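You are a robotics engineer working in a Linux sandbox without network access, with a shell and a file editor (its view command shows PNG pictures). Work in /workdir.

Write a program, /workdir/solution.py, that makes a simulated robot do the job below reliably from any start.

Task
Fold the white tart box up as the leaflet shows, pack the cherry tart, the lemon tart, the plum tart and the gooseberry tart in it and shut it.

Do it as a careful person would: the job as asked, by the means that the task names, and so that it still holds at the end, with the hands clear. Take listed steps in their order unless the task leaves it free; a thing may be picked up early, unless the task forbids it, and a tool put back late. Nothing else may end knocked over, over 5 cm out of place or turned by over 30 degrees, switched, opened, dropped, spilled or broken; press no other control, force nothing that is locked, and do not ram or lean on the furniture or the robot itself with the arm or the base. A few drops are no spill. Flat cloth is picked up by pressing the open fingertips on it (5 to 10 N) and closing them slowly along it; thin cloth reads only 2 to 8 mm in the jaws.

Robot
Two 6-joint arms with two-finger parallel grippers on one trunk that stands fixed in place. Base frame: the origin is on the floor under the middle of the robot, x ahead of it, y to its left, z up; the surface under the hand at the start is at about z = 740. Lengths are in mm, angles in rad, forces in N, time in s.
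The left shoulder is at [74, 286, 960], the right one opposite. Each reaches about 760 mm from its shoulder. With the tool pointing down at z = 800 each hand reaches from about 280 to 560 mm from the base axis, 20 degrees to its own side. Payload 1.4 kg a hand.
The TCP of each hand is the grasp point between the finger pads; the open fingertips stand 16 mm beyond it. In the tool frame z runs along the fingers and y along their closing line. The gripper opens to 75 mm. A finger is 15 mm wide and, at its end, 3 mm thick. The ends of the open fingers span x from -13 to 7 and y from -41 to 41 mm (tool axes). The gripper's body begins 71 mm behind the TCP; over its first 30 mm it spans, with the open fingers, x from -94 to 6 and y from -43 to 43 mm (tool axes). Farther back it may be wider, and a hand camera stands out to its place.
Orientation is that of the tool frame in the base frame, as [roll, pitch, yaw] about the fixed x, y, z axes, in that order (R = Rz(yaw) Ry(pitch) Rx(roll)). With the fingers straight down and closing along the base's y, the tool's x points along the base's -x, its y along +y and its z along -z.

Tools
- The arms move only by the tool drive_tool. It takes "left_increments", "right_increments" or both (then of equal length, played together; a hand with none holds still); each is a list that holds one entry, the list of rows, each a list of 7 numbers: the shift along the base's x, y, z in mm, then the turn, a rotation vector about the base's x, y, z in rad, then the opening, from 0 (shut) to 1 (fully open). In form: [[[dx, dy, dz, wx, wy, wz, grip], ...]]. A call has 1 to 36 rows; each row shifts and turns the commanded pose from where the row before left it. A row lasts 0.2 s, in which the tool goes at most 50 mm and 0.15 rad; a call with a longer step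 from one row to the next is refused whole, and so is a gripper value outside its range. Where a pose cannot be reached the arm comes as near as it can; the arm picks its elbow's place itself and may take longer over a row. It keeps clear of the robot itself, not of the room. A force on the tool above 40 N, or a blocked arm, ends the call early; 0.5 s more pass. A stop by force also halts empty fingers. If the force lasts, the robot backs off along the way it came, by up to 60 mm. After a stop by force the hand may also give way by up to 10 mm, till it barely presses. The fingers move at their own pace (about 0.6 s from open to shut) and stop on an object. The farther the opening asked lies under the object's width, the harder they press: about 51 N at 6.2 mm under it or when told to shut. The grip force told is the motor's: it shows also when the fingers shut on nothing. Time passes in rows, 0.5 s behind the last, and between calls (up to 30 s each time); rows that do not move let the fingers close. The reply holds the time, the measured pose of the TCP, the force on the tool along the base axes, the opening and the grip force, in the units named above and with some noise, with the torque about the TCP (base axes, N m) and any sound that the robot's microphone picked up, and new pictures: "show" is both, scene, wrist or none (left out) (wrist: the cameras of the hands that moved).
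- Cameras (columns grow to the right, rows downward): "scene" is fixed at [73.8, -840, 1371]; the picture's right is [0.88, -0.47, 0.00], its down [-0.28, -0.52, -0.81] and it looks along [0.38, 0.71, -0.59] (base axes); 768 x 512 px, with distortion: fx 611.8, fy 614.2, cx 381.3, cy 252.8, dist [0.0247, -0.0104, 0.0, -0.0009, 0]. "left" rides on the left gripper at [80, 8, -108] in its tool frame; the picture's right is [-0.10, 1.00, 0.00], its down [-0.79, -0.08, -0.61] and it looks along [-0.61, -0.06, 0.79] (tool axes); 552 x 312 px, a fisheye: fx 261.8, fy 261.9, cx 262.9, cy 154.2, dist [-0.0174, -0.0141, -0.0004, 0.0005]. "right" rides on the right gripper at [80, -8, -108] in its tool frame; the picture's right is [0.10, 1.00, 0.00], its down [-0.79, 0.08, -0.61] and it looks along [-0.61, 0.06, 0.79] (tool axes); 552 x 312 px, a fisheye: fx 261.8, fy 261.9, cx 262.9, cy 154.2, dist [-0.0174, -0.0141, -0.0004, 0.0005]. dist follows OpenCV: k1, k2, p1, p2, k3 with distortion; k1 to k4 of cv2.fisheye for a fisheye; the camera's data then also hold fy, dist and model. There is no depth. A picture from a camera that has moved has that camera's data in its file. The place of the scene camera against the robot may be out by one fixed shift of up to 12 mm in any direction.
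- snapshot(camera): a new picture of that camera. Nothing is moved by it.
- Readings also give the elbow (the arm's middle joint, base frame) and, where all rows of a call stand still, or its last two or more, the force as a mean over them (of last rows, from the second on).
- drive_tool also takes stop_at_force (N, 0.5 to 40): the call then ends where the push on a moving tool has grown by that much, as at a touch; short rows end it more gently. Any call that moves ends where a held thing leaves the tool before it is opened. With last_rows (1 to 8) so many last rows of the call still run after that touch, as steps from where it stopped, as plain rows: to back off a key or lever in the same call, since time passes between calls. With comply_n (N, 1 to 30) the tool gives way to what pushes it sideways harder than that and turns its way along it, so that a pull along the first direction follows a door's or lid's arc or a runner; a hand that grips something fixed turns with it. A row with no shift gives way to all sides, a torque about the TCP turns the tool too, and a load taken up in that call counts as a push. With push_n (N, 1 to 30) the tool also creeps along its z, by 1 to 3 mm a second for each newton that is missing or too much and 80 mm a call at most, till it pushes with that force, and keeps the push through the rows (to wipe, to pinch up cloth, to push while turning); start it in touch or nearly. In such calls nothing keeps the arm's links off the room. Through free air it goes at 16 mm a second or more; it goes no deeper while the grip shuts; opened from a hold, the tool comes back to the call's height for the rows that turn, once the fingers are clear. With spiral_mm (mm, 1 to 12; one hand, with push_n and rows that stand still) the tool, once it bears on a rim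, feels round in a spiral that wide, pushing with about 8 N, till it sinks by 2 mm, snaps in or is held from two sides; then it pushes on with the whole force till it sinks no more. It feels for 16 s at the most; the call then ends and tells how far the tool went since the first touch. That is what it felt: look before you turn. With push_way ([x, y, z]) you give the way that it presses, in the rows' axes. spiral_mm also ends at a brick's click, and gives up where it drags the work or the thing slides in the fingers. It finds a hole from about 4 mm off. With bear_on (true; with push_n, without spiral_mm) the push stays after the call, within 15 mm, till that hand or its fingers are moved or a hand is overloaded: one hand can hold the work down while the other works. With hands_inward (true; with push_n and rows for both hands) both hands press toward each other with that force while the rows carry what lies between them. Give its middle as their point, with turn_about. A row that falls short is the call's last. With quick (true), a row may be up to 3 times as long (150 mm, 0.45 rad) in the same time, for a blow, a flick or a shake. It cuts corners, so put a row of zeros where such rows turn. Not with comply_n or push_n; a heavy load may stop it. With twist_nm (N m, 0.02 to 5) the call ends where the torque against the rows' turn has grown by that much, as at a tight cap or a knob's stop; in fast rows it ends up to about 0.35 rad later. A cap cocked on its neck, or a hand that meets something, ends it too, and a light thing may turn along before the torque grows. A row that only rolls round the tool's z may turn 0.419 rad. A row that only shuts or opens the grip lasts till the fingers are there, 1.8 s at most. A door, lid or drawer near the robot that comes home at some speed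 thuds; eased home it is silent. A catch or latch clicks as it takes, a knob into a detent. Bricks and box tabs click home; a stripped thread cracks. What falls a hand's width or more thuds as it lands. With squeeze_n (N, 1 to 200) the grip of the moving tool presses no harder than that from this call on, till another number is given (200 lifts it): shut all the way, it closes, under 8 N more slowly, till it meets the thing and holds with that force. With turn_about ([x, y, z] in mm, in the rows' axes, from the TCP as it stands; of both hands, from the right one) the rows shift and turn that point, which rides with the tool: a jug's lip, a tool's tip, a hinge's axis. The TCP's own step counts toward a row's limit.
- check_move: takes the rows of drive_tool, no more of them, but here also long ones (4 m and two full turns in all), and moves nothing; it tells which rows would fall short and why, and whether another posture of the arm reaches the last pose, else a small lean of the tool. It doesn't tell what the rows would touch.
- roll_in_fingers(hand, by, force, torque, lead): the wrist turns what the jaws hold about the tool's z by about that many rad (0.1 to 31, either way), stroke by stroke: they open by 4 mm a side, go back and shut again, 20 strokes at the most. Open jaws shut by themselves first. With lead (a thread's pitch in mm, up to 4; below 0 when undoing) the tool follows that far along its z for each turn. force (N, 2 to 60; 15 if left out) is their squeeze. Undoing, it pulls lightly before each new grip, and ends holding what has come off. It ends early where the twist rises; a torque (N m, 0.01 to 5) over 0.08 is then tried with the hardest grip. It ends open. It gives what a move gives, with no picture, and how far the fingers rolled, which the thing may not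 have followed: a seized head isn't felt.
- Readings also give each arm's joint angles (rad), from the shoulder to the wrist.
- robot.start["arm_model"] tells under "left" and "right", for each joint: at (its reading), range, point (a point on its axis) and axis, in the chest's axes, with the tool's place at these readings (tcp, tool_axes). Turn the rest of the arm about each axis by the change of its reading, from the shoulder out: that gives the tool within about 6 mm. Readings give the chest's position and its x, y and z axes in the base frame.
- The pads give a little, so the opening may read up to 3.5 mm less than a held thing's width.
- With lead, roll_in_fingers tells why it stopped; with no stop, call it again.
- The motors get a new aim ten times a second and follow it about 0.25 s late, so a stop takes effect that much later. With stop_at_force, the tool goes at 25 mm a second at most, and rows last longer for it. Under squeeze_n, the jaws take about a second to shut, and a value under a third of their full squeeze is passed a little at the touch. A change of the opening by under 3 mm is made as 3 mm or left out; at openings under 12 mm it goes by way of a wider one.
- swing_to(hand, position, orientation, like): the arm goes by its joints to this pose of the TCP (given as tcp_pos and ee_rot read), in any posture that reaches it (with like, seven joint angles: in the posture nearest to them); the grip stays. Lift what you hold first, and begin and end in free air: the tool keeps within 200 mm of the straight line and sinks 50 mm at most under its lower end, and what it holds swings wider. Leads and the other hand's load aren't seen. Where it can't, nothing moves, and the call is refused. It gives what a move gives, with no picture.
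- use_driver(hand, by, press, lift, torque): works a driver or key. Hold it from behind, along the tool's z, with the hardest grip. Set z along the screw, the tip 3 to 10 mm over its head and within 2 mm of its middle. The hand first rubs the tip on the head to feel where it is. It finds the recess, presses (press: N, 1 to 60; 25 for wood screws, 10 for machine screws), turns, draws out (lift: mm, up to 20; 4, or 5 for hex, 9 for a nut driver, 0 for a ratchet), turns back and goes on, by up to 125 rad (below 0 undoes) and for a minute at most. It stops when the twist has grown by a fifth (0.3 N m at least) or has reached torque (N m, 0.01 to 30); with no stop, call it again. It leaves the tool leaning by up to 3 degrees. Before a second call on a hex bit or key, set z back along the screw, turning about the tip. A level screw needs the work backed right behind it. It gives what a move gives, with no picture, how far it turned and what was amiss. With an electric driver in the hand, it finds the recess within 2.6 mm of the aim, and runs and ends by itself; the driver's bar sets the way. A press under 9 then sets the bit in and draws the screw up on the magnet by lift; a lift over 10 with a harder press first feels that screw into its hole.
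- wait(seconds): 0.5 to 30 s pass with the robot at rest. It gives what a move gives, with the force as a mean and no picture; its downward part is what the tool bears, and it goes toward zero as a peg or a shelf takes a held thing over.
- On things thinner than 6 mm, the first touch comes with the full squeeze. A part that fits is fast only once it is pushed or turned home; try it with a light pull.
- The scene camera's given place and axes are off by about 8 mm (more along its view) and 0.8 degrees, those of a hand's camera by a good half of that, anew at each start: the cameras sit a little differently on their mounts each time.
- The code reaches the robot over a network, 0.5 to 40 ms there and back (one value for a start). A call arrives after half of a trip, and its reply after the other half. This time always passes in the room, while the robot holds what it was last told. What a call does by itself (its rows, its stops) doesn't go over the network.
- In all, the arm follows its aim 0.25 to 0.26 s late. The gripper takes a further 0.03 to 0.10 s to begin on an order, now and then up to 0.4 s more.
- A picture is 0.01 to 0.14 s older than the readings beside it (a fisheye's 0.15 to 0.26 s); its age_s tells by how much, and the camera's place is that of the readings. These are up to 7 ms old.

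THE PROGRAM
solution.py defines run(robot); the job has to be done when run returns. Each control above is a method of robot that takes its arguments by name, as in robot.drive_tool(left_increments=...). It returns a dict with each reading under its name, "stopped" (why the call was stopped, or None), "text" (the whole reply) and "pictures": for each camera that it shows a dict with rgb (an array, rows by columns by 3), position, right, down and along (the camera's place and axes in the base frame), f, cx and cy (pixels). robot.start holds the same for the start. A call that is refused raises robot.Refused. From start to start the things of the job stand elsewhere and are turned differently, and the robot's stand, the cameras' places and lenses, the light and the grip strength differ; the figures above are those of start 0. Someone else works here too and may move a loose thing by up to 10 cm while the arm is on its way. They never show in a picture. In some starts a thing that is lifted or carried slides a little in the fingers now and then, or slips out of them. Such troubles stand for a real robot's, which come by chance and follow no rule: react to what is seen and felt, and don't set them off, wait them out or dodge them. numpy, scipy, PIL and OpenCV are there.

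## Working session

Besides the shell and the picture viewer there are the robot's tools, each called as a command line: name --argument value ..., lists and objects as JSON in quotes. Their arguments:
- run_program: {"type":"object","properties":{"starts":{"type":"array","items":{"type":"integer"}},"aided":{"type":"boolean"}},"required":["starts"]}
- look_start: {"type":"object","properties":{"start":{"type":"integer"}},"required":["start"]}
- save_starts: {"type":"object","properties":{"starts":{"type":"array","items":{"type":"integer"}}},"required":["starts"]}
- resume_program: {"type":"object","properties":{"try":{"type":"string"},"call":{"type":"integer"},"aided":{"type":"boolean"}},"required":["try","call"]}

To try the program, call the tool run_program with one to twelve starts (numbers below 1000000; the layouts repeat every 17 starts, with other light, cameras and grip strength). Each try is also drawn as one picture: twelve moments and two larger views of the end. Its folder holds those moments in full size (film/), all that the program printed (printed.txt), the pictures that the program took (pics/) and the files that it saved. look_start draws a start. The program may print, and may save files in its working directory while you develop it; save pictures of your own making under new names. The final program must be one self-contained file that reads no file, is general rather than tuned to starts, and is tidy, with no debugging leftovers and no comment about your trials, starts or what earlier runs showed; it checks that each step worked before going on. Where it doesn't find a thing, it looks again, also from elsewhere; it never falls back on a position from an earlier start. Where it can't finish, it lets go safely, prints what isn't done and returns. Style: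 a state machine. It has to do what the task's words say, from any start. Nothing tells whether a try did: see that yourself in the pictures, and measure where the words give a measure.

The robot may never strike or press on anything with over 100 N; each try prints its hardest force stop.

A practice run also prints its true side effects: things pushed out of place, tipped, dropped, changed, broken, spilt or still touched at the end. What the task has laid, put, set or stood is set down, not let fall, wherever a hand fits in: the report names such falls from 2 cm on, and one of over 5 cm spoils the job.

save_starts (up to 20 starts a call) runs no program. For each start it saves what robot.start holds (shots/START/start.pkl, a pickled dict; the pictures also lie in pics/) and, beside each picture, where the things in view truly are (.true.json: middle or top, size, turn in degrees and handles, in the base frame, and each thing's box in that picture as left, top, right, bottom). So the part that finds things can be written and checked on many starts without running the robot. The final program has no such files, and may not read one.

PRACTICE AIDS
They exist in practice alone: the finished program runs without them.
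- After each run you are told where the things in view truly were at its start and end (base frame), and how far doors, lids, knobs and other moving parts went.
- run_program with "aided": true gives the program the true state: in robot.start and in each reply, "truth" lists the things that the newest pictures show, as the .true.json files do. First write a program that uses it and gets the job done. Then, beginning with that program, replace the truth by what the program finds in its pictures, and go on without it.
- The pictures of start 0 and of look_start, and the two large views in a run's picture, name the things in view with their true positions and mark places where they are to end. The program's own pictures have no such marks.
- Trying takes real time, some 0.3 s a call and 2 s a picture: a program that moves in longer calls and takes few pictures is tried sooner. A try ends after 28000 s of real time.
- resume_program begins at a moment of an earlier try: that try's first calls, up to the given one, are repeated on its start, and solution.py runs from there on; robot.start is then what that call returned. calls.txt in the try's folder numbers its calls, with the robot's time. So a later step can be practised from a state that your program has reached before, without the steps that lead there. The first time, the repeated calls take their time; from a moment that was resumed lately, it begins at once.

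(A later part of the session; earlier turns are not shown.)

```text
truly, at the start (base frame, mm): white tart box middle [456.0, 37.0, 741.0], turned -177.0 degrees; cherry tart middle [392.0, 442.0, 750.0], turned 79.0 degrees; white tart box inside top [456.0, 35.0, 743.0], turned -177.0 degrees; lemon tart middle [623.0, 300.0, 750.0], turned -90.0 degrees; plum tart middle [535.0, -404.0, 750.0], turned -133.0 degrees; gooseberry tart middle [393.0, -406.0, 750.0], turned 123.0 degrees; white tart box right back ear middle [355.0, -81.0, 741.0], turned to 0.0 degrees (shut 90.0, open 0.0); white tart box right lid wing middle [372.0, -191.0, 741.0], turned to 0.0 degrees (shut 90.0, open 0.0); white tart box right front ear middle [343.0, 143.0, 741.0], turned to -0.0 degrees (shut 90.0, open 0.0); white tart box right side middle [349.0, 31.0, 741.0], turned to 0.0 degrees (shut 90.0, open 0.0); white tart box back wall middle [462.0, -75.0, 741.0], turned to -0.0 degrees (shut 90.0, open 0.0); white tart box lid middle [468.0, -182.0, 741.0], turned to 0.0 degrees (shut 90.0, open 0.0); white tart box wall top middle [449.0, 178.0, 741.0], turned to -0.0 degrees (shut 90.0, open 0.0); white tart box front wall middle [450.0, 149.0, 741.0], turned to -0.0 degrees (shut 90.0, open 0.0); white tart box inner wall middle [447.0, 206.0, 741.0], turned to -0.0 degrees (shut 90.0, open 0.0); white tart box lid flap middle [474.0, -284.0, 741.0], turned to 0.0 degrees (shut 90.0, open 0.0)
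truly, at the end (base frame, mm): white tart box middle [347.0, -129.0, 4.0], turned -101.0 degrees; cherry tart middle [392.0, 442.0, 750.0], turned 79.0 degrees; white tart box inside top [349.0, -129.0, 5.0], turned -101.0 degrees; lemon tart middle [623.0, 300.0, 750.0], turned -90.0 degrees; plum tart middle [535.0, -404.0, 750.0], turned -133.0 degrees; gooseberry tart middle [393.0, -406.0, 750.0], turned 123.0 degrees
truly, parts that move: white tart box right back ear turns from 90 (shut) to 0 (open) degrees: 0 at the start, 0 to 151.9 on the way, 90.1 at the end; white tart box right lid wing turns from 90 (shut) to 0 (open) degrees: 0 at the start, 0 to 0 on the way, 0 at the end; white tart box right front ear turns from 90 (shut) to 0 (open) degrees: -0 at the start, -0 to 152.3 on the way, 89.6 at the end; white tart box right side turns from 90 (shut) to 0 (open) degrees: 0 at the start, 0 to 133.1 on the way, 91.5 at the end; white tart box back wall turns from 90 (shut) to 0 (open) degrees: -0 at the start, -2.3 to 0.3 on the way, -2.3 at the end; white tart box lid turns from 90 (shut) to 0 (open) degrees: 0 at the start, -2.4 to 0.8 on the way, -2.4 at the end; white tart box wall top turns from 90 (shut) to 0 (open) degrees: -0 at the start, -0.5 to 80.8 on the way, 79.2 at the end; white tart box front wall turns from 90 (shut) to 0 (open) degrees: -0 at the start, -2.3 to 90.6 on the way, 89.6 at the end
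Stopped: the carton is not to be seen. Not done: fold the near wing, fold the flap, crease the back wall, raise the lid, pack the tarts, shut the lid, press the lid home.

start 31: the program ran to its end; ended at 2058 s after 1161 calls; force stops 0; side effects: none; picture: runs/092_start31/film.png
truly, at the start (base frame, mm): white tart box middle [415.0, 48.0, 741.0], turned 170.0 degrees; cherry tart middle [440.0, 441.0, 750.0], turned 147.0 degrees; white tart box inside top [414.0, 47.0, 743.0], turned 170.0 degrees; lemon tart middle [543.0, 373.0, 750.0], turned -117.0 degrees; plum tart middle [332.0, -360.0, 750.0], turned -134.0 degrees; gooseberry tart middle [640.0, -308.0, 750.0], turned 64.0 degrees; white tart box right lid wing middle [279.0, -153.0, 741.0], turned to 0.0 degrees (shut 90.0, open 0.0); white tart box lid middle [375.0, -167.0, 741.0], turned to 0.0 degrees (shut 90.0, open 0.0); white tart box right back ear middle [289.0, -42.0, 741.0], turned to 0.0 degrees (shut 90.0, open 0.0); white tart box back wall middle [394.0, -62.0, 741.0], turned to -0.0 degrees (shut 90.0, open 0.0); white tart box lid flap middle [356.0, -268.0, 741.0], turned to 0.0 degrees (shut 90.0, open 0.0); white tart box right front ear middle [330.0, 178.0, 741.0], turned to -0.0 degrees (shut 90.0, open 0.0); white tart box left lid wing middle [469.0, -188.0, 741.0], turned to 0.0 degrees (shut 90.0, open 0.0); white tart box right side middle [309.0, 68.0, 741.0], turned to -0.0 degrees (shut 90.0, open 0.0); white tart box left back ear middle [499.0, -81.0, 741.0], turned to 0.0 degrees (shut 90.0, open 0.0); white tart box front wall middle [435.0, 159.0, 741.0], turned to -0.0 degrees (shut 90.0, open 0.0)
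truly, at the end (base frame, mm): white tart box middle [386.0, 24.0, 741.0], turned -180.0 degrees; cherry tart middle [355.0, -17.0, 753.0], turned 170.0 degrees; white tart box inside top [386.0, 22.0, 743.0], turned -180.0 degrees; lemon tart middle [352.0, 48.0, 753.0], turned -170.0 degrees; plum tart middle [285.0, -524.0, 750.0], turned 176.0 degrees; gooseberry tart middle [422.0, -13.0, 753.0], turned 20.0 degrees; white tart box lid flap middle [386.0, -184.0, 928.0], turned to 61.8 degrees (shut 90.0, open 0.0); white tart box right lid wing middle [308.0, -133.0, 856.0], turned to 87.5 degrees (shut 90.0, open 0.0); white tart box lid middle [386.0, -147.0, 842.0], turned to 14.0 degrees (shut 90.0, open 0.0); white tart box wall top middle [386.0, 108.0, 793.0], turned to 83.3 degrees (shut 90.0, open 0.0); white tart box front wall middle [386.0, 111.0, 767.0], turned to 89.5 degrees (shut 90.0, open 0.0); white tart box inner wall middle [386.0, 104.0, 768.0], turned to 95.9 degrees (shut 90.0, open 0.0); white tart box back wall middle [386.0, -82.0, 758.0], turned to 41.3 degrees (shut 90.0, open 0.0); white tart box right back ear middle [333.0, -59.0, 768.0], turned to 90.0 degrees (shut 90.0, open 0.0); white tart box left back ear middle [440.0, -59.0, 768.0], turned to 90.0 degrees (shut 90.0, open 0.0); white tart box right side middle [304.0, 24.0, 767.0], turned to 88.9 degrees (shut 90.0, open 0.0)
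truly, parts that move: white tart box right lid wing turns from 90 (shut) to 0 (open) degrees: 0 at the start, 0 to 150.8 on the way, 87.5 at the end; white tart box lid turns from 90 (shut) to 0 (open) degrees: 0 at the start, -7.8 to 31.6 on the way, 14 at the end; white tart box right back ear turns from 90 (shut) to 0 (open) degrees: 0 at the start, 0 to 151 on the way, 90 at the end; white tart box back wall turns from 90 (shut) to 0 (open) degrees: -0 at the start, -1.9 to 43.4 on the way, 41.3 at the end; white tart box lid flap turns from 90 (shut) to 0 (open) degrees: 0 at the start, 0 to 109.9 on the way, 61.8 at the end; white tart box right front ear turns from 90 (shut) to 0 (open) degrees: -0 at the start, -0 to 151.8 on the way, 89.6 at the end; white tart box left lid wing turns from 90 (shut) to 0 (open) degrees: 0 at the start, -0.2 to 155.2 on the way, 92.6 at the end; white tart box right side turns from 90 (shut) to 0 (open) degrees: -0 at the start, -0 to 132.7 on the way, 88.9 at the end
Stopped: could not find the tarts. Not done: pack the tarts, shut the lid, press the lid home.

start 39: the program ran to its end; ended at 1891 s after 916 calls; force stops 0; side effects: none; picture: runs/092_start39/film.png
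truly, at the start (base frame, mm): white tart box middle [480.0, -38.0, 741.0], turned -174.0 degrees; cherry tart middle [453.0, 383.0, 750.0], turned -130.0 degrees; white tart box inside top [480.0, -40.0, 743.0], turned -174.0 degrees; lemon tart middle [583.0, 246.0, 750.0], turned 121.0 degrees; plum tart middle [340.0, -350.0, 750.0], turned 123.0 degrees; gooseberry tart middle [588.0, -476.0, 750.0], turned -50.0 degrees; white tart box right back ear middle [384.0, -160.0, 741.0], turned to 0.0 degrees (shut 90.0, open 0.0); white tart box right lid wing middle [405.0, -269.0, 741.0], turned to 0.0 degrees (shut 90.0, open 0.0); white tart box right side middle [373.0, -49.0, 741.0], turned to -0.0 degrees (shut 90.0, open 0.0); white tart box lid middle [501.0, -256.0, 741.0], turned to 0.0 degrees (shut 90.0, open 0.0); white tart box back wall middle [491.0, -150.0, 741.0], turned to -0.0 degrees (shut 90.0, open 0.0); white tart box lid flap middle [511.0, -358.0, 741.0], turned to 0.0 degrees (shut 90.0, open 0.0); white tart box left lid wing middle [598.0, -250.0, 741.0], turned to 0.0 degrees (shut 90.0, open 0.0); white tart box left back ear middle [597.0, -139.0, 741.0], turned to 0.0 degrees (shut 90.0, open 0.0); white tart box right front ear middle [362.0, 63.0, 741.0], turned to -0.0 degrees (shut 90.0, open 0.0); white tart box left side middle [587.0, -28.0, 741.0], turned to -0.0 degrees (shut 90.0, open 0.0)
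truly, at the end (base frame, mm): white tart box middle [391.0, 5.0, 741.0], turned 178.0 degrees; white tart box wall top middle [393.0, 89.0, 793.0], turned to 79.1 degrees (shut 90.0, open 0.0); white tart box front wall middle [393.0, 92.0, 767.0], turned to 89.5 degrees (shut 90.0, open 0.0); white tart box inner wall middle [393.0, 85.0, 769.0], turned to 99.9 degrees (shut 90.0, open 0.0); white tart box lid flap middle [393.0, 81.0, 771.0], turned to 87.1 degrees (shut 90.0, open 0.0); white tart box back wall middle [388.0, -82.0, 767.0], turned to 87.6 degrees (shut 90.0, open 0.0); white tart box right side middle [309.0, 8.0, 767.0], turned to 89.3 degrees (shut 90.0, open 0.0); white tart box right lid wing middle [313.0, 4.0, 772.0], turned to 87.9 degrees (shut 90.0, open 0.0); white tart box lid middle [390.0, -2.0, 792.0], turned to 92.6 degrees (shut 90.0, open 0.0)
truly, parts that move: white tart box right back ear turns from 90 (shut) to 0 (open) degrees: 0 at the start, 0 to 151.3 on the way, 89.7 at the end; white tart box right lid wing turns from 90 (shut) to 0 (open) degrees: 0 at the start, 0 to 144.7 on the way, 87.9 at the end; white tart box right side turns from 90 (shut) to 0 (open) degrees: -0 at the start, -0 to 130 on the way, 89.3 at the end; white tart box lid turns from 90 (shut) to 0 (open) degrees: 0 at the start, -5 to 92.6 on the way, 92.6 at the end; white tart box back wall turns from 90 (shut) to 0 (open) degrees: -0 at the start, -0.3 to 90.5 on the way, 87.6 at the end; white tart box lid flap turns from 90 (shut) to 0 (open) degrees: 0 at the start, 0 to 113.3 on the way, 87.1 at the end; white tart box left lid wing turns from 90 (shut) to 0 (open) degrees: 0 at the start, 0 to 149 on the way, 89 at the end; white tart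 box left back ear turns from 90 (shut) to 0 (open) degrees: 0 at the start, -0.8 to 151.6 on the way, 89.8 at the end
The box is folded, packed and shut.

start 41: the program ran to its end; ended at 1795 s after 835 calls; force stops 0; side effects: none; picture: runs/092_start41/film.png
truly, at the start (base frame, mm): white tart box middle [479.0, 126.0, 741.0], turned -168.0 degrees; cherry tart middle [382.0, 394.0, 750.0], turned 69.0 degrees; white tart box inside top [479.0, 124.0, 743.0], turned -168.0 degrees; lemon tart middle [607.0, 351.0, 750.0], turned 92.0 degrees; plum tart middle [403.0, -309.0, 750.0], turned 112.0 degrees; gooseberry tart middle [490.0, -374.0, 750.0], turned 157.0 degrees; white tart box right front ear middle [352.0, 215.0, 741.0], turned to -0.0 degrees (shut 90.0, open 0.0); white tart box right side middle [374.0, 104.0, 741.0], turned to -0.0 degrees (shut 90.0, open 0.0); white tart box right back ear middle [397.0, -5.0, 741.0], turned to 0.0 degrees (shut 90.0, open 0.0); white tart box right lid wing middle [429.0, -112.0, 741.0], turned to 0.0 degrees (shut 90.0, open 0.0); white tart box front wall middle [457.0, 236.0, 741.0], turned to -0.0 degrees (shut 90.0, open 0.0); white tart box wall top middle [451.0, 264.0, 741.0], turned to -0.0 degrees (shut 90.0, open 0.0); white tart box inner wall middle [445.0, 292.0, 741.0], turned to -0.0 degrees (shut 90.0, open 0.0); white tart box back wall middle [502.0, 16.0, 741.0], turned to -0.0 degrees (shut 90.0, open 0.0); white tart box lid middle [523.0, -89.0, 741.0], turned to 0.0 degrees (shut 90.0, open 0.0); white tart box lid flap middle [543.0, -189.0, 741.0], turned to 0.0 degrees (shut 90.0, open 0.0)
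truly, at the end (base frame, mm): white tart box middle [383.0, 15.0, 741.0], turned -175.0 degrees; white tart box wall top middle [376.0, 98.0, 793.0], turned to 88.2 degrees (shut 90.0, open 0.0); white tart box front wall middle [376.0, 101.0, 767.0], turned to 89.4 degrees (shut 90.0, open 0.0); white tart box inner wall middle [376.0, 94.0, 768.0], turned to 91.0 degrees (shut 90.0, open 0.0); white tart box lid flap middle [377.0, 90.0, 771.0], turned to 86.9 degrees (shut 90.0, open 0.0); white tart box right back ear middle [337.0, -73.0, 767.0], turned to 89.5 degrees (shut 90.0, open 0.0); white tart box back wall middle [390.0, -73.0, 767.0], turned to 87.5 degrees (shut 90.0, open 0.0); white tart box right side middle [301.0, 8.0, 767.0], turned to 89.3 degrees (shut 90.0, open 0.0); white tart box lid middle [383.0, 8.0, 792.0], turned to 92.8 degrees (shut 90.0, open 0.0); white tart box right lid wing middle [306.0, 4.0, 772.0], turned to 87.9 degrees (shut 90.0, open 0.0)
truly, parts that move: white tart box right front ear turns from 90 (shut) to 0 (open) degrees: -0 at the start, -0 to 151.5 on the way, 89.6 at the end; white tart box right side turns from 90 (shut) to 0 (open) degrees: -0 at the start, -0 to 131.7 on the way, 89.3 at the end; white tart box right back ear turns from 90 (shut) to 0 (open) degrees: 0 at the start, 0 to 151.7 on the way, 89.5 at the end; white tart box right lid wing turns from 90 (shut) to 0 (open) degrees: 0 at the start, 0 to 151.3 on the way, 87.9 at the end; white tart box front wall turns from 90 (shut) to 0 (open) degrees: -0 at the start, -0.6 to 90.6 on the way, 89.4 at the end; white tart box wall top turns from 90 (shut) to 0 (open) degrees: -0 at the start, -0.1 to 90 on the way, 88.2 at the end; white tart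 box inner wall turns from 90 (shut) to 0 (open) degrees: -0 at the start, -0 to 133.3 on the way, 91 at the end; white tart box back wall turns from 90 (shut) to 0 (open) degrees: -0 at the start, -0.1 to 90.5 on the way, 87.5 at the end
The box is folded, packed and shut.

start 44: the program ran to its end; ended at 1812 s after 925 calls; force stops 0; side effects: none; picture: runs/092_start44/film.png
truly, at the start (base frame, mm): white tart box middle [470.0, -90.0, 741.0], turned -160.0 degrees; cherry tart middle [412.0, 238.0, 750.0], turned 17.0 degrees; white tart box inside top [470.0, -92.0, 743.0], turned -160.0 degrees; lemon tart middle [570.0, 330.0, 750.0], turned -44.0 degrees; plum tart middle [409.0, -449.0, 750.0], turned -56.0 degrees; gooseberry tart middle [722.0, -441.0, 750.0], turned -77.0 degrees; white tart box right front ear middle [331.0, -21.0, 741.0], turned to -0.0 degrees (shut 90.0, open 0.0); white tart box right back ear middle [407.0, -232.0, 741.0], turned to 0.0 degrees (shut 90.0, open 0.0); white tart box inner wall middle [412.0, 69.0, 741.0], turned to -0.0 degrees (shut 90.0, open 0.0); white tart box wall top middle [422.0, 43.0, 741.0], turned to -0.0 degrees (shut 90.0, open 0.0); white tart box front wall middle [431.0, 16.0, 741.0], turned to -0.0 degrees (shut 90.0, open 0.0); white tart box right side middle [369.0, -127.0, 741.0], turned to 0.0 degrees (shut 90.0, open 0.0); white tart box right lid wing middle [454.0, -332.0, 741.0], turned to 0.0 degrees (shut 90.0, open 0.0); white tart box back wall middle [508.0, -196.0, 741.0], turned to -0.0 degrees (shut 90.0, open 0.0); white tart box lid middle [544.0, -296.0, 741.0], turned to 0.0 degrees (shut 90.0, open 0.0); white tart box left front ear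 middle [532.0, 52.0, 741.0], turned to -0.0 degrees (shut 90.0, open 0.0)
truly, at the end (base frame, mm): white tart box middle [394.0, -21.0, 741.0], turned 177.0 degrees; cherry tart middle [437.0, 4.0, 753.0], turned -111.0 degrees; white tart box inside top [394.0, -23.0, 743.0], turned 177.0 degrees; lemon tart middle [365.0, 3.0, 753.0], turned -82.0 degrees; plum tart middle [359.0, -62.0, 753.0], turned 9.0 degrees; gooseberry tart middle [423.0, -63.0, 753.0], turned 144.0 degrees; white tart box lid flap middle [384.0, -241.0, 926.0], turned to 45.2 degrees (shut 90.0, open 0.0); white tart box right lid wing middle [309.0, -177.0, 855.0], turned to 88.3 degrees (shut 90.0, open 0.0); white tart box lid middle [386.0, -195.0, 841.0], turned to 10.0 degrees (shut 90.0, open 0.0); white tart box back wall middle [389.0, -126.0, 759.0], turned to 42.5 degrees (shut 90.0, open 0.0); white tart box right back ear middle [337.0, -101.0, 768.0], turned to 90.4 degrees (shut 90.0, open 0.0); white tart box wall top middle [398.0, 62.0, 793.0], turned to 79.7 degrees (shut 90.0, open 0.0); white tart box front wall middle [398.0, 66.0, 767.0], turned to 89.5 degrees (shut 90.0, open 0.0); white tart box inner wall middle [398.0, 59.0, 769.0], turned to 99.4 degrees (shut 90.0, open 0.0); white tart box left back ear middle [444.0, -107.0, 768.0], turned to 90.1 degrees (shut 90.0, open 0.0); white tart box right side middle [312.0, -17.0, 767.0], turned to 88.7 degrees (shut 90.0, open 0.0)
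truly, parts that move: white tart box right front ear turns from 90 (shut) to 0 (open) degrees: -0 at the start, -0.7 to 151.3 on the way, 89.6 at the end; white tart box right back ear turns from 90 (shut) to 0 (open) degrees: 0 at the start, -0.7 to 151.8 on the way, 90.4 at the end; white tart box inner wall turns from 90 (shut) to 0 (open) degrees: -0 at the start, -0 to 126.7 on the way, 99.4 at the end; white tart box wall top turns from 90 (shut) to 0 (open) degrees: -0 at the start, -0.1 to 81.3 on the way, 79.7 at the end; white tart box front wall turns from 90 (shut) to 0 (open) degrees: -0 at the start, -0 to 91.4 on the way, 89.5 at the end; white tart box right side turns from 90 (shut) to 0 (open) degrees: 0 at the start, 0 to 134.6 on the way, 88.7 at the end; white tart box right lid wing turns from 90 (shut) to 0 (open) degrees: 0 at the start, 0 to 153.8 on the way, 88.3 at the end; white tart box back wall turns from 90 (shut) to 0 (open) degrees: -0 at the start, -1.2 to 43 on the way, 42.5 at the end
Stopped: could not find the tarts. Not done: pack the tarts, shut the lid, press the lid home.

start 46: the program ran to its end; ended at 1914 s after 939 calls; force stops 0; side effects: none; picture: runs/092_start46/film.png
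truly, at the start (base frame, mm): white tart box middle [521.0, 157.0, 741.0], turned -160.0 degrees; cherry tart middle [340.0, 308.0, 750.0], turned -178.0 degrees; white tart box inside top [521.0, 156.0, 743.0], turned -160.0 degrees; lemon tart middle [546.0, 456.0, 750.0], turned 28.0 degrees; plum tart middle [461.0, -209.0, 750.0], turned -110.0 degrees; gooseberry tart middle [603.0, -246.0, 750.0], turned -129.0 degrees; white tart box right front ear middle [381.0, 225.0, 741.0], turned to -0.0 degrees (shut 90.0, open 0.0); white tart box right side middle [420.0, 120.0, 741.0], turned to -0.0 degrees (shut 90.0, open 0.0); white tart box front wall middle [482.0, 262.0, 741.0], turned to -0.0 degrees (shut 90.0, open 0.0); white tart box wall top middle [472.0, 289.0, 741.0], turned to -0.0 degrees (shut 90.0, open 0.0); white tart box inner wall middle [462.0, 316.0, 741.0], turned to -0.0 degrees (shut 90.0, open 0.0); white tart box right back ear middle [459.0, 15.0, 741.0], turned to 0.0 degrees (shut 90.0, open 0.0); white tart box right lid wing middle [507.0, -85.0, 741.0], turned to 0.0 degrees (shut 90.0, open 0.0); white tart box left front ear middle [582.0, 300.0, 741.0], turned to -0.0 degrees (shut 90.0, open 0.0); white tart box back wall middle [560.0, 52.0, 741.0], turned to -0.0 degrees (shut 90.0, open 0.0); white tart box left side middle [621.0, 194.0, 741.0], turned to -0.0 degrees (shut 90.0, open 0.0)
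truly, at the end (base frame, mm): white tart box middle [385.0, 11.0, 741.0], turned -176.0 degrees; white tart box wall top middle [379.0, 94.0, 793.0], turned to 86.2 degrees (shut 90.0, open 0.0); white tart box front wall middle [379.0, 97.0, 767.0], turned to 89.4 degrees (shut 90.0, open 0.0); white tart box inner wall middle [379.0, 90.0, 768.0], turned to 93.0 degrees (shut 90.0, open 0.0); white tart box lid flap middle [379.0, 86.0, 771.0], turned to 86.9 degrees (shut 90.0, open 0.0); white tart box right back ear middle [339.0, -77.0, 767.0], turned to 89.5 degrees (shut 90.0, open 0.0); white tart box back wall middle [392.0, -77.0, 767.0], turned to 87.5 degrees (shut 90.0, open 0.0); white tart box lid middle [386.0, 4.0, 792.0], turned to 92.8 degrees (shut 90.0, open 0.0); white tart box right side middle [304.0, 4.0, 767.0], turned to 89.3 degrees (shut 90.0, open 0.0); white tart box right lid wing middle [308.0, 1.0, 772.0], turned to 87.9 degrees (shut 90.0, open 0.0)
truly, parts that move: white tart box right front ear turns from 90 (shut) to 0 (open) degrees: -0 at the start, -4.8 to 151.5 on the way, 89.6 at the end; white tart box right side turns from 90 (shut) to 0 (open) degrees: -0 at the start, -0 to 136.9 on the way, 89.3 at the end; white tart box front wall turns from 90 (shut) to 0 (open) degrees: -0 at the start, -1.8 to 91.6 on the way, 89.4 at the end; white tart box wall top turns from 90 (shut) to 0 (open) degrees: -0 at the start, -0.1 to 88 on the way, 86.2 at the end; white tart box inner wall turns from 90 (shut) to 0 (open) degrees: -0 at the start, -0 to 143.7 on the way, 93 at the end; white tart box right back ear turns from 90 (shut) to 0 (open) degrees: 0 at the start, -4.8 to 151.8 on the way, 89.5 at the end; white tart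 box right lid wing turns from 90 (shut) to 0 (open) degrees: 0 at the start, 0 to 142.1 on the way, 87.9 at the end; white tart box left front ear turns from 90 (shut) to 0 (open) degrees: -0 at the start, -0.1 to 152.7 on the way, 89.6 at the end
The box is folded, packed and shut.

start 48: the program ran to its end; ended at 1800 s after 844 calls; force stops 0; side effects: none; picture: runs/092_start48/film.png
truly, at the start (base frame, mm): white tart box middle [415.0, 49.0, 741.0], turned 170.0 degrees; cherry tart middle [439.0, 442.0, 750.0], turned 147.0 degrees; white tart box inside top [414.0, 47.0, 743.0], turned 170.0 degrees; lemon tart middle [543.0, 374.0, 750.0], turned -117.0 degrees; plum tart middle [332.0, -359.0, 750.0], turned -134.0 degrees; gooseberry tart middle [640.0, -308.0, 750.0], turned 64.0 degrees; white tart box right front ear middle [330.0, 179.0, 741.0], turned to -0.0 degrees (shut 90.0, open 0.0); white tart box right back ear middle [289.0, -42.0, 741.0], turned to 0.0 degrees (shut 90.0, open 0.0); white tart box right lid wing middle [279.0, -153.0, 741.0], turned to 0.0 degrees (shut 90.0, open 0.0); white tart box wall top middle [440.0, 187.0, 741.0], turned to -0.0 degrees (shut 90.0, open 0.0); white tart box inner wall middle [445.0, 215.0, 741.0], turned to -0.0 degrees (shut 90.0, open 0.0); white tart box front wall middle [435.0, 159.0, 741.0], turned to -0.0 degrees (shut 90.0, open 0.0); white tart box back wall middle [394.0, -62.0, 741.0], turned to -0.0 degrees (shut 90.0, open 0.0); white tart box lid middle [375.0, -167.0, 741.0], turned to 0.0 degrees (shut 90.0, open 0.0); white tart box right side middle [309.0, 68.0, 741.0], turned to -0.0 degrees (shut 90.0, open 0.0); white tart box lid flap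 middle [356.0, -268.0, 741.0], turned to 0.0 degrees (shut 90.0, open 0.0)
truly, at the end (base frame, mm): white tart box middle [384.0, 13.0, 741.0], turned -180.0 degrees; white tart box wall top middle [384.0, 97.0, 793.0], turned to 87.8 degrees (shut 90.0, open 0.0); white tart box front wall middle [384.0, 100.0, 767.0], turned to 89.4 degrees (shut 90.0, open 0.0); white tart box inner wall middle [384.0, 93.0, 768.0], turned to 91.4 degrees (shut 90.0, open 0.0); white tart box lid flap middle [384.0, 89.0, 773.0], turned to 87.6 degrees (shut 90.0, open 0.0); white tart box back wall middle [385.0, -74.0, 767.0], turned to 87.5 degrees (shut 90.0, open 0.0); white tart box right side middle [303.0, 13.0, 767.0], turned to 89.2 degrees (shut 90.0, open 0.0); white tart box right lid wing middle [307.0, 10.0, 773.0], turned to 87.8 degrees (shut 90.0, open 0.0); white tart box lid middle [384.0, 6.0, 793.0], turned to 92.0 degrees (shut 90.0, open 0.0)
truly, parts that move: white tart box right front ear turns from 90 (shut) to 0 (open) degrees: -0 at the start, -0.7 to 151.8 on the way, 89.6 at the end; white tart box right back ear turns from 90 (shut) to 0 (open) degrees: 0 at the start, -0.7 to 152.5 on the way, 89.4 at the end; white tart box right lid wing turns from 90 (shut) to 0 (open) degrees: 0 at the start, 0 to 149.4 on the way, 87.8 at the end; white tart box wall top turns from 90 (shut) to 0 (open) degrees: -0 at the start, -0.1 to 89.5 on the way, 87.8 at the end; white tart box inner wall turns from 90 (shut) to 0 (open) degrees: -0 at the start, -0 to 127.9 on the way, 91.4 at the end; white tart box front wall turns from 90 (shut) to 0 (open) degrees: -0 at the start, -0.5 to 90.6 on the way, 89.4 at the end; white tart box back wall turns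 from 90 (shut) to 0 (open) degrees: -0 at the start, -0.9 to 90.5 on the way, 87.5 at the end; white tart box lid turns from 90 (shut) to 0 (open) degrees: 0 at the start, -6.5 to 92 on the way, 92 at the end
The box is folded, packed and shut.

start 50: the program ran to its end; ended at 1717 s after 827 calls; force stops 0; side effects: none; picture: runs/092_start50/film.png
truly, at the start (base frame, mm): white tart box middle [396.0, 222.0, 741.0], turned 165.0 degrees; cherry tart middle [537.0, 492.0, 750.0], turned 75.0 degrees; white tart box inside top [395.0, 220.0, 743.0], turned 165.0 degrees; lemon tart middle [290.0, 438.0, 750.0], turned 157.0 degrees; plum tart middle [393.0, -265.0, 750.0], turned 60.0 degrees; gooseberry tart middle [598.0, -164.0, 750.0], turned -82.0 degrees; white tart box front wall middle [425.0, 330.0, 741.0], turned to -0.0 degrees (shut 90.0, open 0.0); white tart box right front ear middle [322.0, 359.0, 741.0], turned to -0.0 degrees (shut 90.0, open 0.0); white tart box wall top middle [433.0, 358.0, 741.0], turned to -0.0 degrees (shut 90.0, open 0.0); white tart box inner wall middle [440.0, 386.0, 741.0], turned to -0.0 degrees (shut 90.0, open 0.0); white tart box right side middle [292.0, 250.0, 741.0], turned to -0.0 degrees (shut 90.0, open 0.0); white tart box left front ear middle [529.0, 302.0, 741.0], turned to -0.0 degrees (shut 90.0, open 0.0); white tart box left side middle [499.0, 194.0, 741.0], turned to -0.0 degrees (shut 90.0, open 0.0); white tart box back wall middle [366.0, 114.0, 741.0], turned to -0.0 degrees (shut 90.0, open 0.0); white tart box right back ear middle [263.0, 143.0, 741.0], turned to 0.0 degrees (shut 90.0, open 0.0); white tart box left back ear middle [469.0, 86.0, 741.0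], turned to 0.0 degrees (shut 90.0, open 0.0)
truly, at the end (base frame, mm): white tart box middle [378.0, 18.0, 741.0], turned -179.0 degrees; white tart box wall top middle [377.0, 101.0, 793.0], turned to 87.5 degrees (shut 90.0, open 0.0); white tart box front wall middle [377.0, 105.0, 767.0], turned to 89.4 degrees (shut 90.0, open 0.0); white tart box inner wall middle [377.0, 98.0, 768.0], turned to 91.6 degrees (shut 90.0, open 0.0); white tart box lid flap middle [377.0, 93.0, 770.0], turned to 86.9 degrees (shut 90.0, open 0.0); white tart box right back ear middle [326.0, -66.0, 767.0], turned to 89.5 degrees (shut 90.0, open 0.0); white tart box back wall middle [379.0, -70.0, 767.0], turned to 87.5 degrees (shut 90.0, open 0.0); white tart box right side middle [296.0, 17.0, 767.0], turned to 89.3 degrees (shut 90.0, open 0.0); white tart box right lid wing middle [300.0, 13.0, 772.0], turned to 87.9 degrees (shut 90.0, open 0.0); white tart box lid middle [378.0, 11.0, 792.0], turned to 92.8 degrees (shut 90.0, open 0.0)
truly, parts that move: white tart box front wall turns from 90 (shut) to 0 (open) degrees: -0 at the start, -0.1 to 91.2 on the way, 89.4 at the end; white tart box right front ear turns from 90 (shut) to 0 (open) degrees: -0 at the start, -0.1 to 151.8 on the way, 89.6 at the end; white tart box wall top turns from 90 (shut) to 0 (open) degrees: -0 at the start, -0.1 to 89.3 on the way, 87.5 at the end; white tart box inner wall turns from 90 (shut) to 0 (open) degrees: -0 at the start, -0 to 133.4 on the way, 91.6 at the end; white tart box right side turns from 90 (shut) to 0 (open) degrees: -0 at the start, -0 to 133 on the way, 89.3 at the end; white tart box left front ear turns from 90 (shut) to 0 (open) degrees: -0 at the start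, -1.4 to 151.3 on the way, 89.6 at the end; white tart box left side turns from 90 (shut) to 0 (open) degrees: -0 at the start, -0.1 to 135 on the way, 89.1 at the end; white tart box back wall turns from 90 (shut) to 0 (open) degrees: -0 at the start, -0.5 to 90.5 on the way, 87.5 at the end
The box is folded, packed and shut.

start 37: the program ran to its end; ended at 1796 s after 845 calls; force stops 0; side effects: none; picture: runs/092_start37/film.png
truly, at the start (base frame, mm): white tart box middle [397.0, -11.0, 741.0], turned 150.0 degrees; cherry tart middle [326.0, 274.0, 750.0], turned 111.0 degrees; white tart box inside top [396.0, -13.0, 743.0], turned 150.0 degrees; lemon tart middle [484.0, 353.0, 750.0], turned 47.0 degrees; plum tart middle [375.0, -460.0, 750.0], turned 68.0 degrees; gooseberry tart middle [444.0, -302.0, 750.0], turned -10.0 degrees; white tart box right front ear middle [361.0, 140.0, 741.0], turned to -0.0 degrees (shut 90.0, open 0.0); white tart box back wall middle [340.0, -108.0, 741.0], turned to -0.0 degrees (shut 90.0, open 0.0); white tart box left back ear middle [432.0, -162.0, 741.0], turned to 0.0 degrees (shut 90.0, open 0.0); white tart box right side middle [304.0, 43.0, 741.0], turned to 0.0 degrees (shut 90.0, open 0.0); white tart box lid middle [285.0, -200.0, 741.0], turned to 0.0 degrees (shut 90.0, open 0.0); white tart box left lid wing middle [367.0, -252.0, 741.0], turned to 0.0 degrees (shut 90.0, open 0.0); white tart box front wall middle [454.0, 86.0, 741.0], turned to -0.0 degrees (shut 90.0, open 0.0); white tart box right back ear middle [248.0, -53.0, 741.0], turned to 0.0 degrees (shut 90.0, open 0.0); white tart box wall top middle [468.0, 111.0, 741.0], turned to -0.0 degrees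 (shut 90.0, open 0.0); white tart box right lid wing middle [200.0, -154.0, 741.0], turned to 0.0 degrees (shut 90.0, open 0.0)
truly, at the end (base frame, mm): white tart box middle [372.0, -4.0, 741.0], turned 176.0 degrees; white tart box wall top middle [378.0, 80.0, 793.0], turned to 84.9 degrees (shut 90.0, open 0.0); white tart box front wall middle [378.0, 83.0, 767.0], turned to 89.5 degrees (shut 90.0, open 0.0); white tart box inner wall middle [377.0, 76.0, 768.0], turned to 94.2 degrees (shut 90.0, open 0.0); white tart box lid flap middle [377.0, 72.0, 772.0], turned to 87.3 degrees (shut 90.0, open 0.0); white tart box right back ear middle [312.0, -83.0, 767.0], turned to 89.6 degrees (shut 90.0, open 0.0); white tart box back wall middle [365.0, -91.0, 767.0], turned to 87.5 degrees (shut 90.0, open 0.0); white tart box right side middle [290.0, 2.0, 767.0], turned to 89.2 degrees (shut 90.0, open 0.0); white tart box right lid wing middle [294.0, -2.0, 773.0], turned to 88.8 degrees (shut 90.0, open 0.0); white tart box lid middle [371.0, -11.0, 793.0], turned to 92.4 degrees (shut 90.0, open 0.0)
truly, parts that move: white tart box right front ear turns from 90 (shut) to 0 (open) degrees: -0 at the start, -1 to 151.4 on the way, 89.6 at the end; white tart box back wall turns from 90 (shut) to 0 (open) degrees: -0 at the start, -1.5 to 90.5 on the way, 87.5 at the end; white tart box left back ear turns from 90 (shut) to 0 (open) degrees: 0 at the start, -2.5 to 151.4 on the way, 89.5 at the end; white tart box right side turns from 90 (shut) to 0 (open) degrees: 0 at the start, 0 to 134.8 on the way, 89.2 at the end; white tart box lid turns from 90 (shut) to 0 (open) degrees: 0 at the start, -5.4 to 92.4 on the way, 92.4 at the end; white tart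 box left lid wing turns from 90 (shut) to 0 (open) degrees: 0 at the start, 0 to 153.5 on the way, 87.8 at the end; white tart box front wall turns from 90 (shut) to 0 (open) degrees: -0 at the start, -1.6 to 90.6 on the way, 89.5 at the end; white tart box right back ear turns from 90 (shut) to 0 (open) degrees: 0 at the start, -1 to 151.4 on the way, 89.6 at the end
The box is folded, packed and shut.
```

```bash
cd /workdir/w; export OMP_NUM_THREADS=1 OPENBLAS_NUM_THREADS=1; awk '/lock the front/{p=1} p' ../runs/092_start28/log.txt | cut -c1-210 | head -40; for s in 21 31 44; do echo == $s; awk '/pack the tarts/{p=1} p' ../runs/092_start$s/log.txt | grep -v " q0" | cut -c1-200 | head -32; done
```

```text
#368 t893 lock the front wall
    room 18 (near side,right,-30,42) (left,-50,-5)
    #375 r q0.71 (372 0 y-1) d(+7 +7 +1.3) ri=-0/6 in=62/53!
    #385 l q0.59 (371 0 y-1 tilt3) d(+7 +6 +1.3) ri=-0/6 in=62/54! NS=92/90
    #419 >>  heard: click, click
    #423 l q0.82 (369 -3 y-1) d(+9 +6 +0.9) fr=90/89 ri=79/81 in=100/99 NFE=90/87 FS=89/89
#423 t983 fold the far wing
    room 21 far wing(right,-232,0,5,38)
    #430 r q0.79 (369 -3 y-1) d(+9 +4 +0.7)
#438 t1013 fold the far wing
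    #440 r q0.82 (370 -3 y-1) d(+6 +5 +1.0) FW=4/4
#448 t1031 fold the far wing
    #450 r q0.81 (370 -3 y-1) d(+7 +4 +1.0) FW=19/22
    #457 >> stopped in row 22 (right hand): the arm was blocked (hand on something outside); the commanded pose is now the measured one 
#462 t1054 fold the far wing
    #464 r q0.75 (372 3 y-4) d(+6 +3 +1.0) FW=40/41
#473 t1097 fold the far wing
    #475 r q0.74 (372 3 y-4) d(+8 +4 +0.5) FW=91/86
#475 t1098 fold the near wing
    room 21 near wing(right,-232,0,-5,38)
    #479 r q0.71 (372 3 y-4) d(+9 +4 +0.9)
    #486 >>  heard: thud
#487 t1120 fold the near wing
    #489 r FAIL0.07 (349 -129 y79) d(+32 +136 -82.1) NW=?/16
    #489 r FAIL0.12 (349 -129 y79) d(-36 +180 -90.1)
    UPSET in look < crease < advance
#490 t1123 find the carton again
    #495 l FAIL0.22 (349 -129 y79) d(-101 +274 -110.1)
    #495 r FAIL0.16 (349 -129 y79) d(-101 +274 -110.1)
    #500 l FAIL0.19 (349 -129 y79) d(-107 +154 -78.1)
    #500 r FAIL0.10 (349 -129 y79) d(-107 +154 -78.1)
    #505 l FAIL0.40 (349 -129 y79) d(-104 +214 -110.1)
    #505 r FAIL0.25 (349 -129 y79) d(-104 +214 -110.1)
END #516 t1162 (349 -129 y79) d(+32 +136 -82.1) fr=?/88 ri=?/81 in=?/99 NS=?/91 NFE=?/87 NBE=?/91 NW=?/16 FS=?/89 FFE=?/90 FBE=?/89 FW=?/87
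== 21
#751 t1586 pack the tarts
    room 23 (lemon,left,6,50,75) (lemon,left,13,50,75)
    #755 spot_tart  c(395 472) p(481 -404)d(-1 -14) g(382 -440)d(+1 -12) l(718 364)d(+17 -14)
    grip [-3.  0.  0.] w45.5
    #782 spot_tart  c(395 472) p(481 -404)d(-1 -14) g(382 -440)d(+1 -12) l(594 425)d(+24 -12)
#782 t1624 pack the tarts
    room 22 (lemon,left,13,18,75) (lemon,left,34,18,64)
    #786 spot_tart  c(395 472) p(481 -404)d(-1 -14) g(382 -440)d(+1 -12) l(588 424)d(+18 -13)
    #791 spot_tart  c(395 472) p(481 -404)d(-1 -14) g(382 -440)d(+1 -12) l(587 426)d(+17 -11)
    grip [-3.  0.  0.] w45.1
    #815 count_packed  c(395 472) p(481 -404)d(-1 -14) g(382 -440)d(+1 -12) L(426 39)d(+10 -10)in(35 25 z12)
#815 t1668 pack the tarts
    room 20 (plum,right,-14,5,75) (plum,right,-26,5,64)
    #822 spot_tart  c(395 472) g(382 -440)d(+1 -12) p(478 -404)d(-4 -13) L(426 39)d(+10 -10)in(35 25 z12)
    #827 spot_tart  c(395 472) g(382 -440)d(+1 -12) p(479 -404)d(-3 -12) L(426 39)d(+10 -10)in(35 25 z12)
    #836 >> stopped in row 10 (right hand): the held thing left the tool; the commanded pose is now the measured one heard: thud
    UPSET in check_grip < set_down < move_tart < pack
#839 t1705 find the tarts
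    #846 count_packed  c(395 472) g(382 -440)d(+1 -12) L(426 39)d(+10 -10)in(35 25 z12)
    #884 find_tarts  c(400 470)d(+16 -6) g(375 -438)d(-6 -8) L(426 39)d(+10 -10)in(35 25 z12)
#884 t1763 find the tarts
    #888 count_packed  c(400 470)d(+16 -6) g(375 -438)d(-6 -8) L(426 39)d(+10 -10)in(35 25 z12)
    #926 find_tarts  c(398 470)d(+14 -6) g(370 -440)d(-11 -11) L(426 39)d(+10 -10)in(35 25 z12)
#926 t1810 find the tarts
    #930 count_packed  c(398 470) g(370 -440)d(-11 -11) L(426 39)d(+10 -10)in(35 25 z12)
    #968 find_tarts  c(398 468)d(+14 -8) g(370 -440)d(-11 -11) L(426 39)d(+10 -10)in(35 25 z12)
#968 t1858 find the tarts
    #972 count_packed  c(398 468)d(+14 -8) g(370 -440)d(-11 -11) L(426 39)d(+10 -10)in(35 25 z12)
    #1010 find_tarts  c(402 470)d(+18 -6) g(372 -438)d(-8 -8) L(426 39)d(+10 -10)in(35 25 z12)
#1010 t1906 find the tarts
    #1014 count_packed  c(402 470)d(+18 -6) g(372 -438)d(-8 -8) L(426 40)d(+10 -9)in(35 25 z12)
    #1052 find_tarts  c(398 470)d(+14 -6) g(370 -442)d(-11 -14) L(426 40)d(+10 -9)in(35 25 z12)
== 31
#637 t1432 pack the tarts
    room 20 (gooseberry,right,-2,30,75) (gooseberry,right,-46,30,64)
    #644 spot_tart  c(438 438)d(-2 -4) l(540 368)d(-3 -6) p(384 -420)d(-10 -2) g(635 -314)d(-5 -6)
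    #649 spot_tart  c(438 438)d(-2 -4) l(540 368)d(-3 -6) p(384 -420)d(-10 -2) g(638 -316)d(-2 -8)
    grip [-3.  0.  0.] w43.3
    #676 count_packed  c(438 438)d(-2 -4) l(540 368)d(-3 -6) p(384 -420)d(-10 -2) G(421 -15)d(-0 -1)in(35 -35 z12)
#676 t1494 pack the tarts
    room 20 (lemon,left,8,5,75) (lemon,left,-46,5,64)
    #680 spot_tart  c(438 438)d(-2 -4) p(384 -420)d(-10 -2) l(544 371)d(+0 -2) G(421 -15)d(-0 -1)in(35 -35 z12)
    #685 spot_tart  c(438 438)d(-2 -4) p(384 -420)d(-10 -2) l(542 372)d(-0 -2) G(421 -15)d(-0 -1)in(35 -35 z12)
    grip [-3.  0.  0.] w43.1
    #712 count_packed  c(438 438)d(-2 -4) p(384 -420)d(-10 -2) L(354 45)d(+2 -2)in(-34 26 z12) G(420 -16)d(-1 -2)in(35 -35 z12)
#712 t1538 pack the tarts
    room 18 (cherry,left,20,5,75) (cherry,left,44,5,64)
    #716 spot_tart  p(384 -420)d(-10 -2) c(440 440)d(-0 -2) L(354 45)d(+2 -2)in(-34 26 z12) G(420 -16)d(-1 -2)in(35 -35 z12)
    #721 spot_tart  p(384 -420)d(-10 -2) c(440 438)d(+0 -2) L(354 45)d(+2 -2)in(-34 26 z12) G(420 -16)d(-1 -2)in(35 -35 z12)
    grip [-3.  0.  0.] w45.4
    #748 count_packed  p(384 -420)d(-10 -2) C(352 -20)d(-3 -2)in(-31 -39 z12) L(354 44)d(+2 -3)in(-34 26 z12) G(420 -17)d(-1 -3)in(35 -35 z12)
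#748 t1583 pack the tarts
    room 18 (plum,right,-20,18,75) (plum,right,44,18,64)
    #755 spot_tart  p(384 -422)d(-9 -5) C(352 -20)d(-3 -2)in(-31 -39 z12) L(354 44)d(+2 -3)in(-34 26 z12) G(420 -17)d(-1 -3)in(35 -35 z12)
    #760 spot_tart  p(386 -422)d(-7 -4) C(352 -20)d(-3 -2)in(-31 -39 z12) L(354 44)d(+2 -3)in(-34 26 z12) G(420 -17)d(-1 -3)in(35 -35 z12)
    #769 >> stopped in row 6 (right hand): the held thing left the tool; the commanded pose is now the measured one heard: thud
    UPSET in check_grip < set_down < move_tart < pack
#772 t1619 find the tarts
    #779 count_packed  C(352 -20)d(-3 -3)in(-31 -39 z12) L(353 44)d(+1 -4)in(-34 26 z12) G(419 -16)d(-3 -3)in(36 -35 z12)
    #817 find_tarts  C(352 -20)d(-3 -3)in(-31 -39 z12) L(353 44)d(+1 -4)in(-34 26 z12) G(419 -16)d(-3 -3)in(36 -35 z12)
#817 t1674 find the tarts
    #821 count_packed  C(353 -21)d(-2 -4)in(-31 -39 z12) L(353 45)d(+1 -3)in(-34 26 z12) G(421 -15)d(-1 -2)in(36 -35 z12)
    #859 find_tarts  C(353 -21)d(-2 -4)in(-31 -39 z12) L(353 45)d(+1 -3)in(-34 26 z12) G(421 -15)d(-1 -2)in(36 -35 z12)
#859 t1720 find the tarts
    #863 count_packed  C(353 -21)d(-2 -4)in(-31 -39 z12) L(353 45)d(+1 -3)in(-34 26 z12) G(419 -17)d(-3 -4)in(36 -35 z12)
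== 44
#596 t1350 pack the tarts
    room 17 (gooseberry,right,-36,50,75) (gooseberry,right,-29,50,75)
    #603 spot_tart  c(395 248)d(-17 +10) p(408 -450)d(-2 -1) l(558 350)d(-12 +20) g(732 -417)d(+10 +24)
    #605 >>  right hand out of reach, approached as far as the arm can: row 1 (row 1: the arm is stretched; short by 8.0 mm and 0.017 rad)
    grip [-3.  0.  0.] w42.9
    #628 spot_tart  c(395 248)d(-17 +10) p(408 -450)d(-2 -1) l(558 350)d(-12 +20) g(500 -546)d(+14 +10)
#628 t1398 pack the tarts
    room 21 (gooseberry,right,-119,5,75) (gooseberry,right,135,5,64)
    #632 spot_tart  c(395 248)d(-17 +10) p(408 -450)d(-2 -1) l(558 350)d(-12 +20)
    UPSET in spot_tart < _ < <lambda> < move_tart
#633 t1408 find the tarts
    #640 count_packed  c(395 248)d(-17 +10) p(408 -450)d(-2 -1) l(558 350)d(-12 +20)
    #655 find_tarts  c(385 258)d(-27 +20) l(545 358)d(-25 +28) p(408 -440)d(-2 +9) g(492 -545)d(+6 +11)
#655 t1440 pack the tarts
    room 21 (gooseberry,right,-120,5,75) (gooseberry,right,135,5,64)
    #659 spot_tart  c(385 258)d(-27 +20) l(545 358)d(-25 +28) p(408 -440)d(-2 +9)
    UPSET in spot_tart < _ < <lambda> < move_tart
#660 t1448 find the tarts
    #667 count_packed  c(385 258)d(-27 +20) l(545 358)d(-25 +28) p(408 -440)d(-2 +9)
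    #695 find_tarts  c(388 255)d(-24 +17) l(542 358)d(-28 +28) g(488 -542)d(+2 +14) p(408 -440)d(-2 +9)
#695 t1496 pack the tarts
    room 20 (gooseberry,right,-80,5,75) (gooseberry,right,135,5,64)
    #699 spot_tart  c(388 255)d(-24 +17) l(542 358)d(-28 +28) p(408 -440)d(-2 +9) g(491 -544)d(+5 +12)
    #704 spot_tart  c(388 255)d(-24 +17) l(542 358)d(-28 +28) p(408 -440)d(-2 +9) g(493 -543)d(+7 +13)
    grip [-3.  0.  0.] w43.3
    #734 count_packed  c(388 255)d(-24 +17) l(542 358)d(-28 +28) p(408 -440)d(-2 +9) G(409 -49)d(-14 +14)in(32 -39 z12)
#734 t1554 pack the tarts
    room 20 (lemon,left,7,5,75) (lemon,left,-30,5,64)
    #738 spot_tart  c(388 255)d(-24 +17) p(408 -440)d(-2 +9) l(550 356)d(-20 +26) G(409 -49)d(-14 +14)in(32 -39 z12)
    #743 spot_tart  c(388 255)d(-24 +17) p(408 -440)d(-2 +9) l(552 354)d(-18 +24) G(409 -49)d(-14 +14)in(32 -39 z12)
    grip [-3.  0.  0.] w42.9
    #769 count_packed  c(388 255)d(-24 +17) p(408 -440)d(-2 +9) L(352 14)d(-12 +11)in(-30 24 z12) G(409 -49)d(-14 +14)in(32 -39 z12)
```

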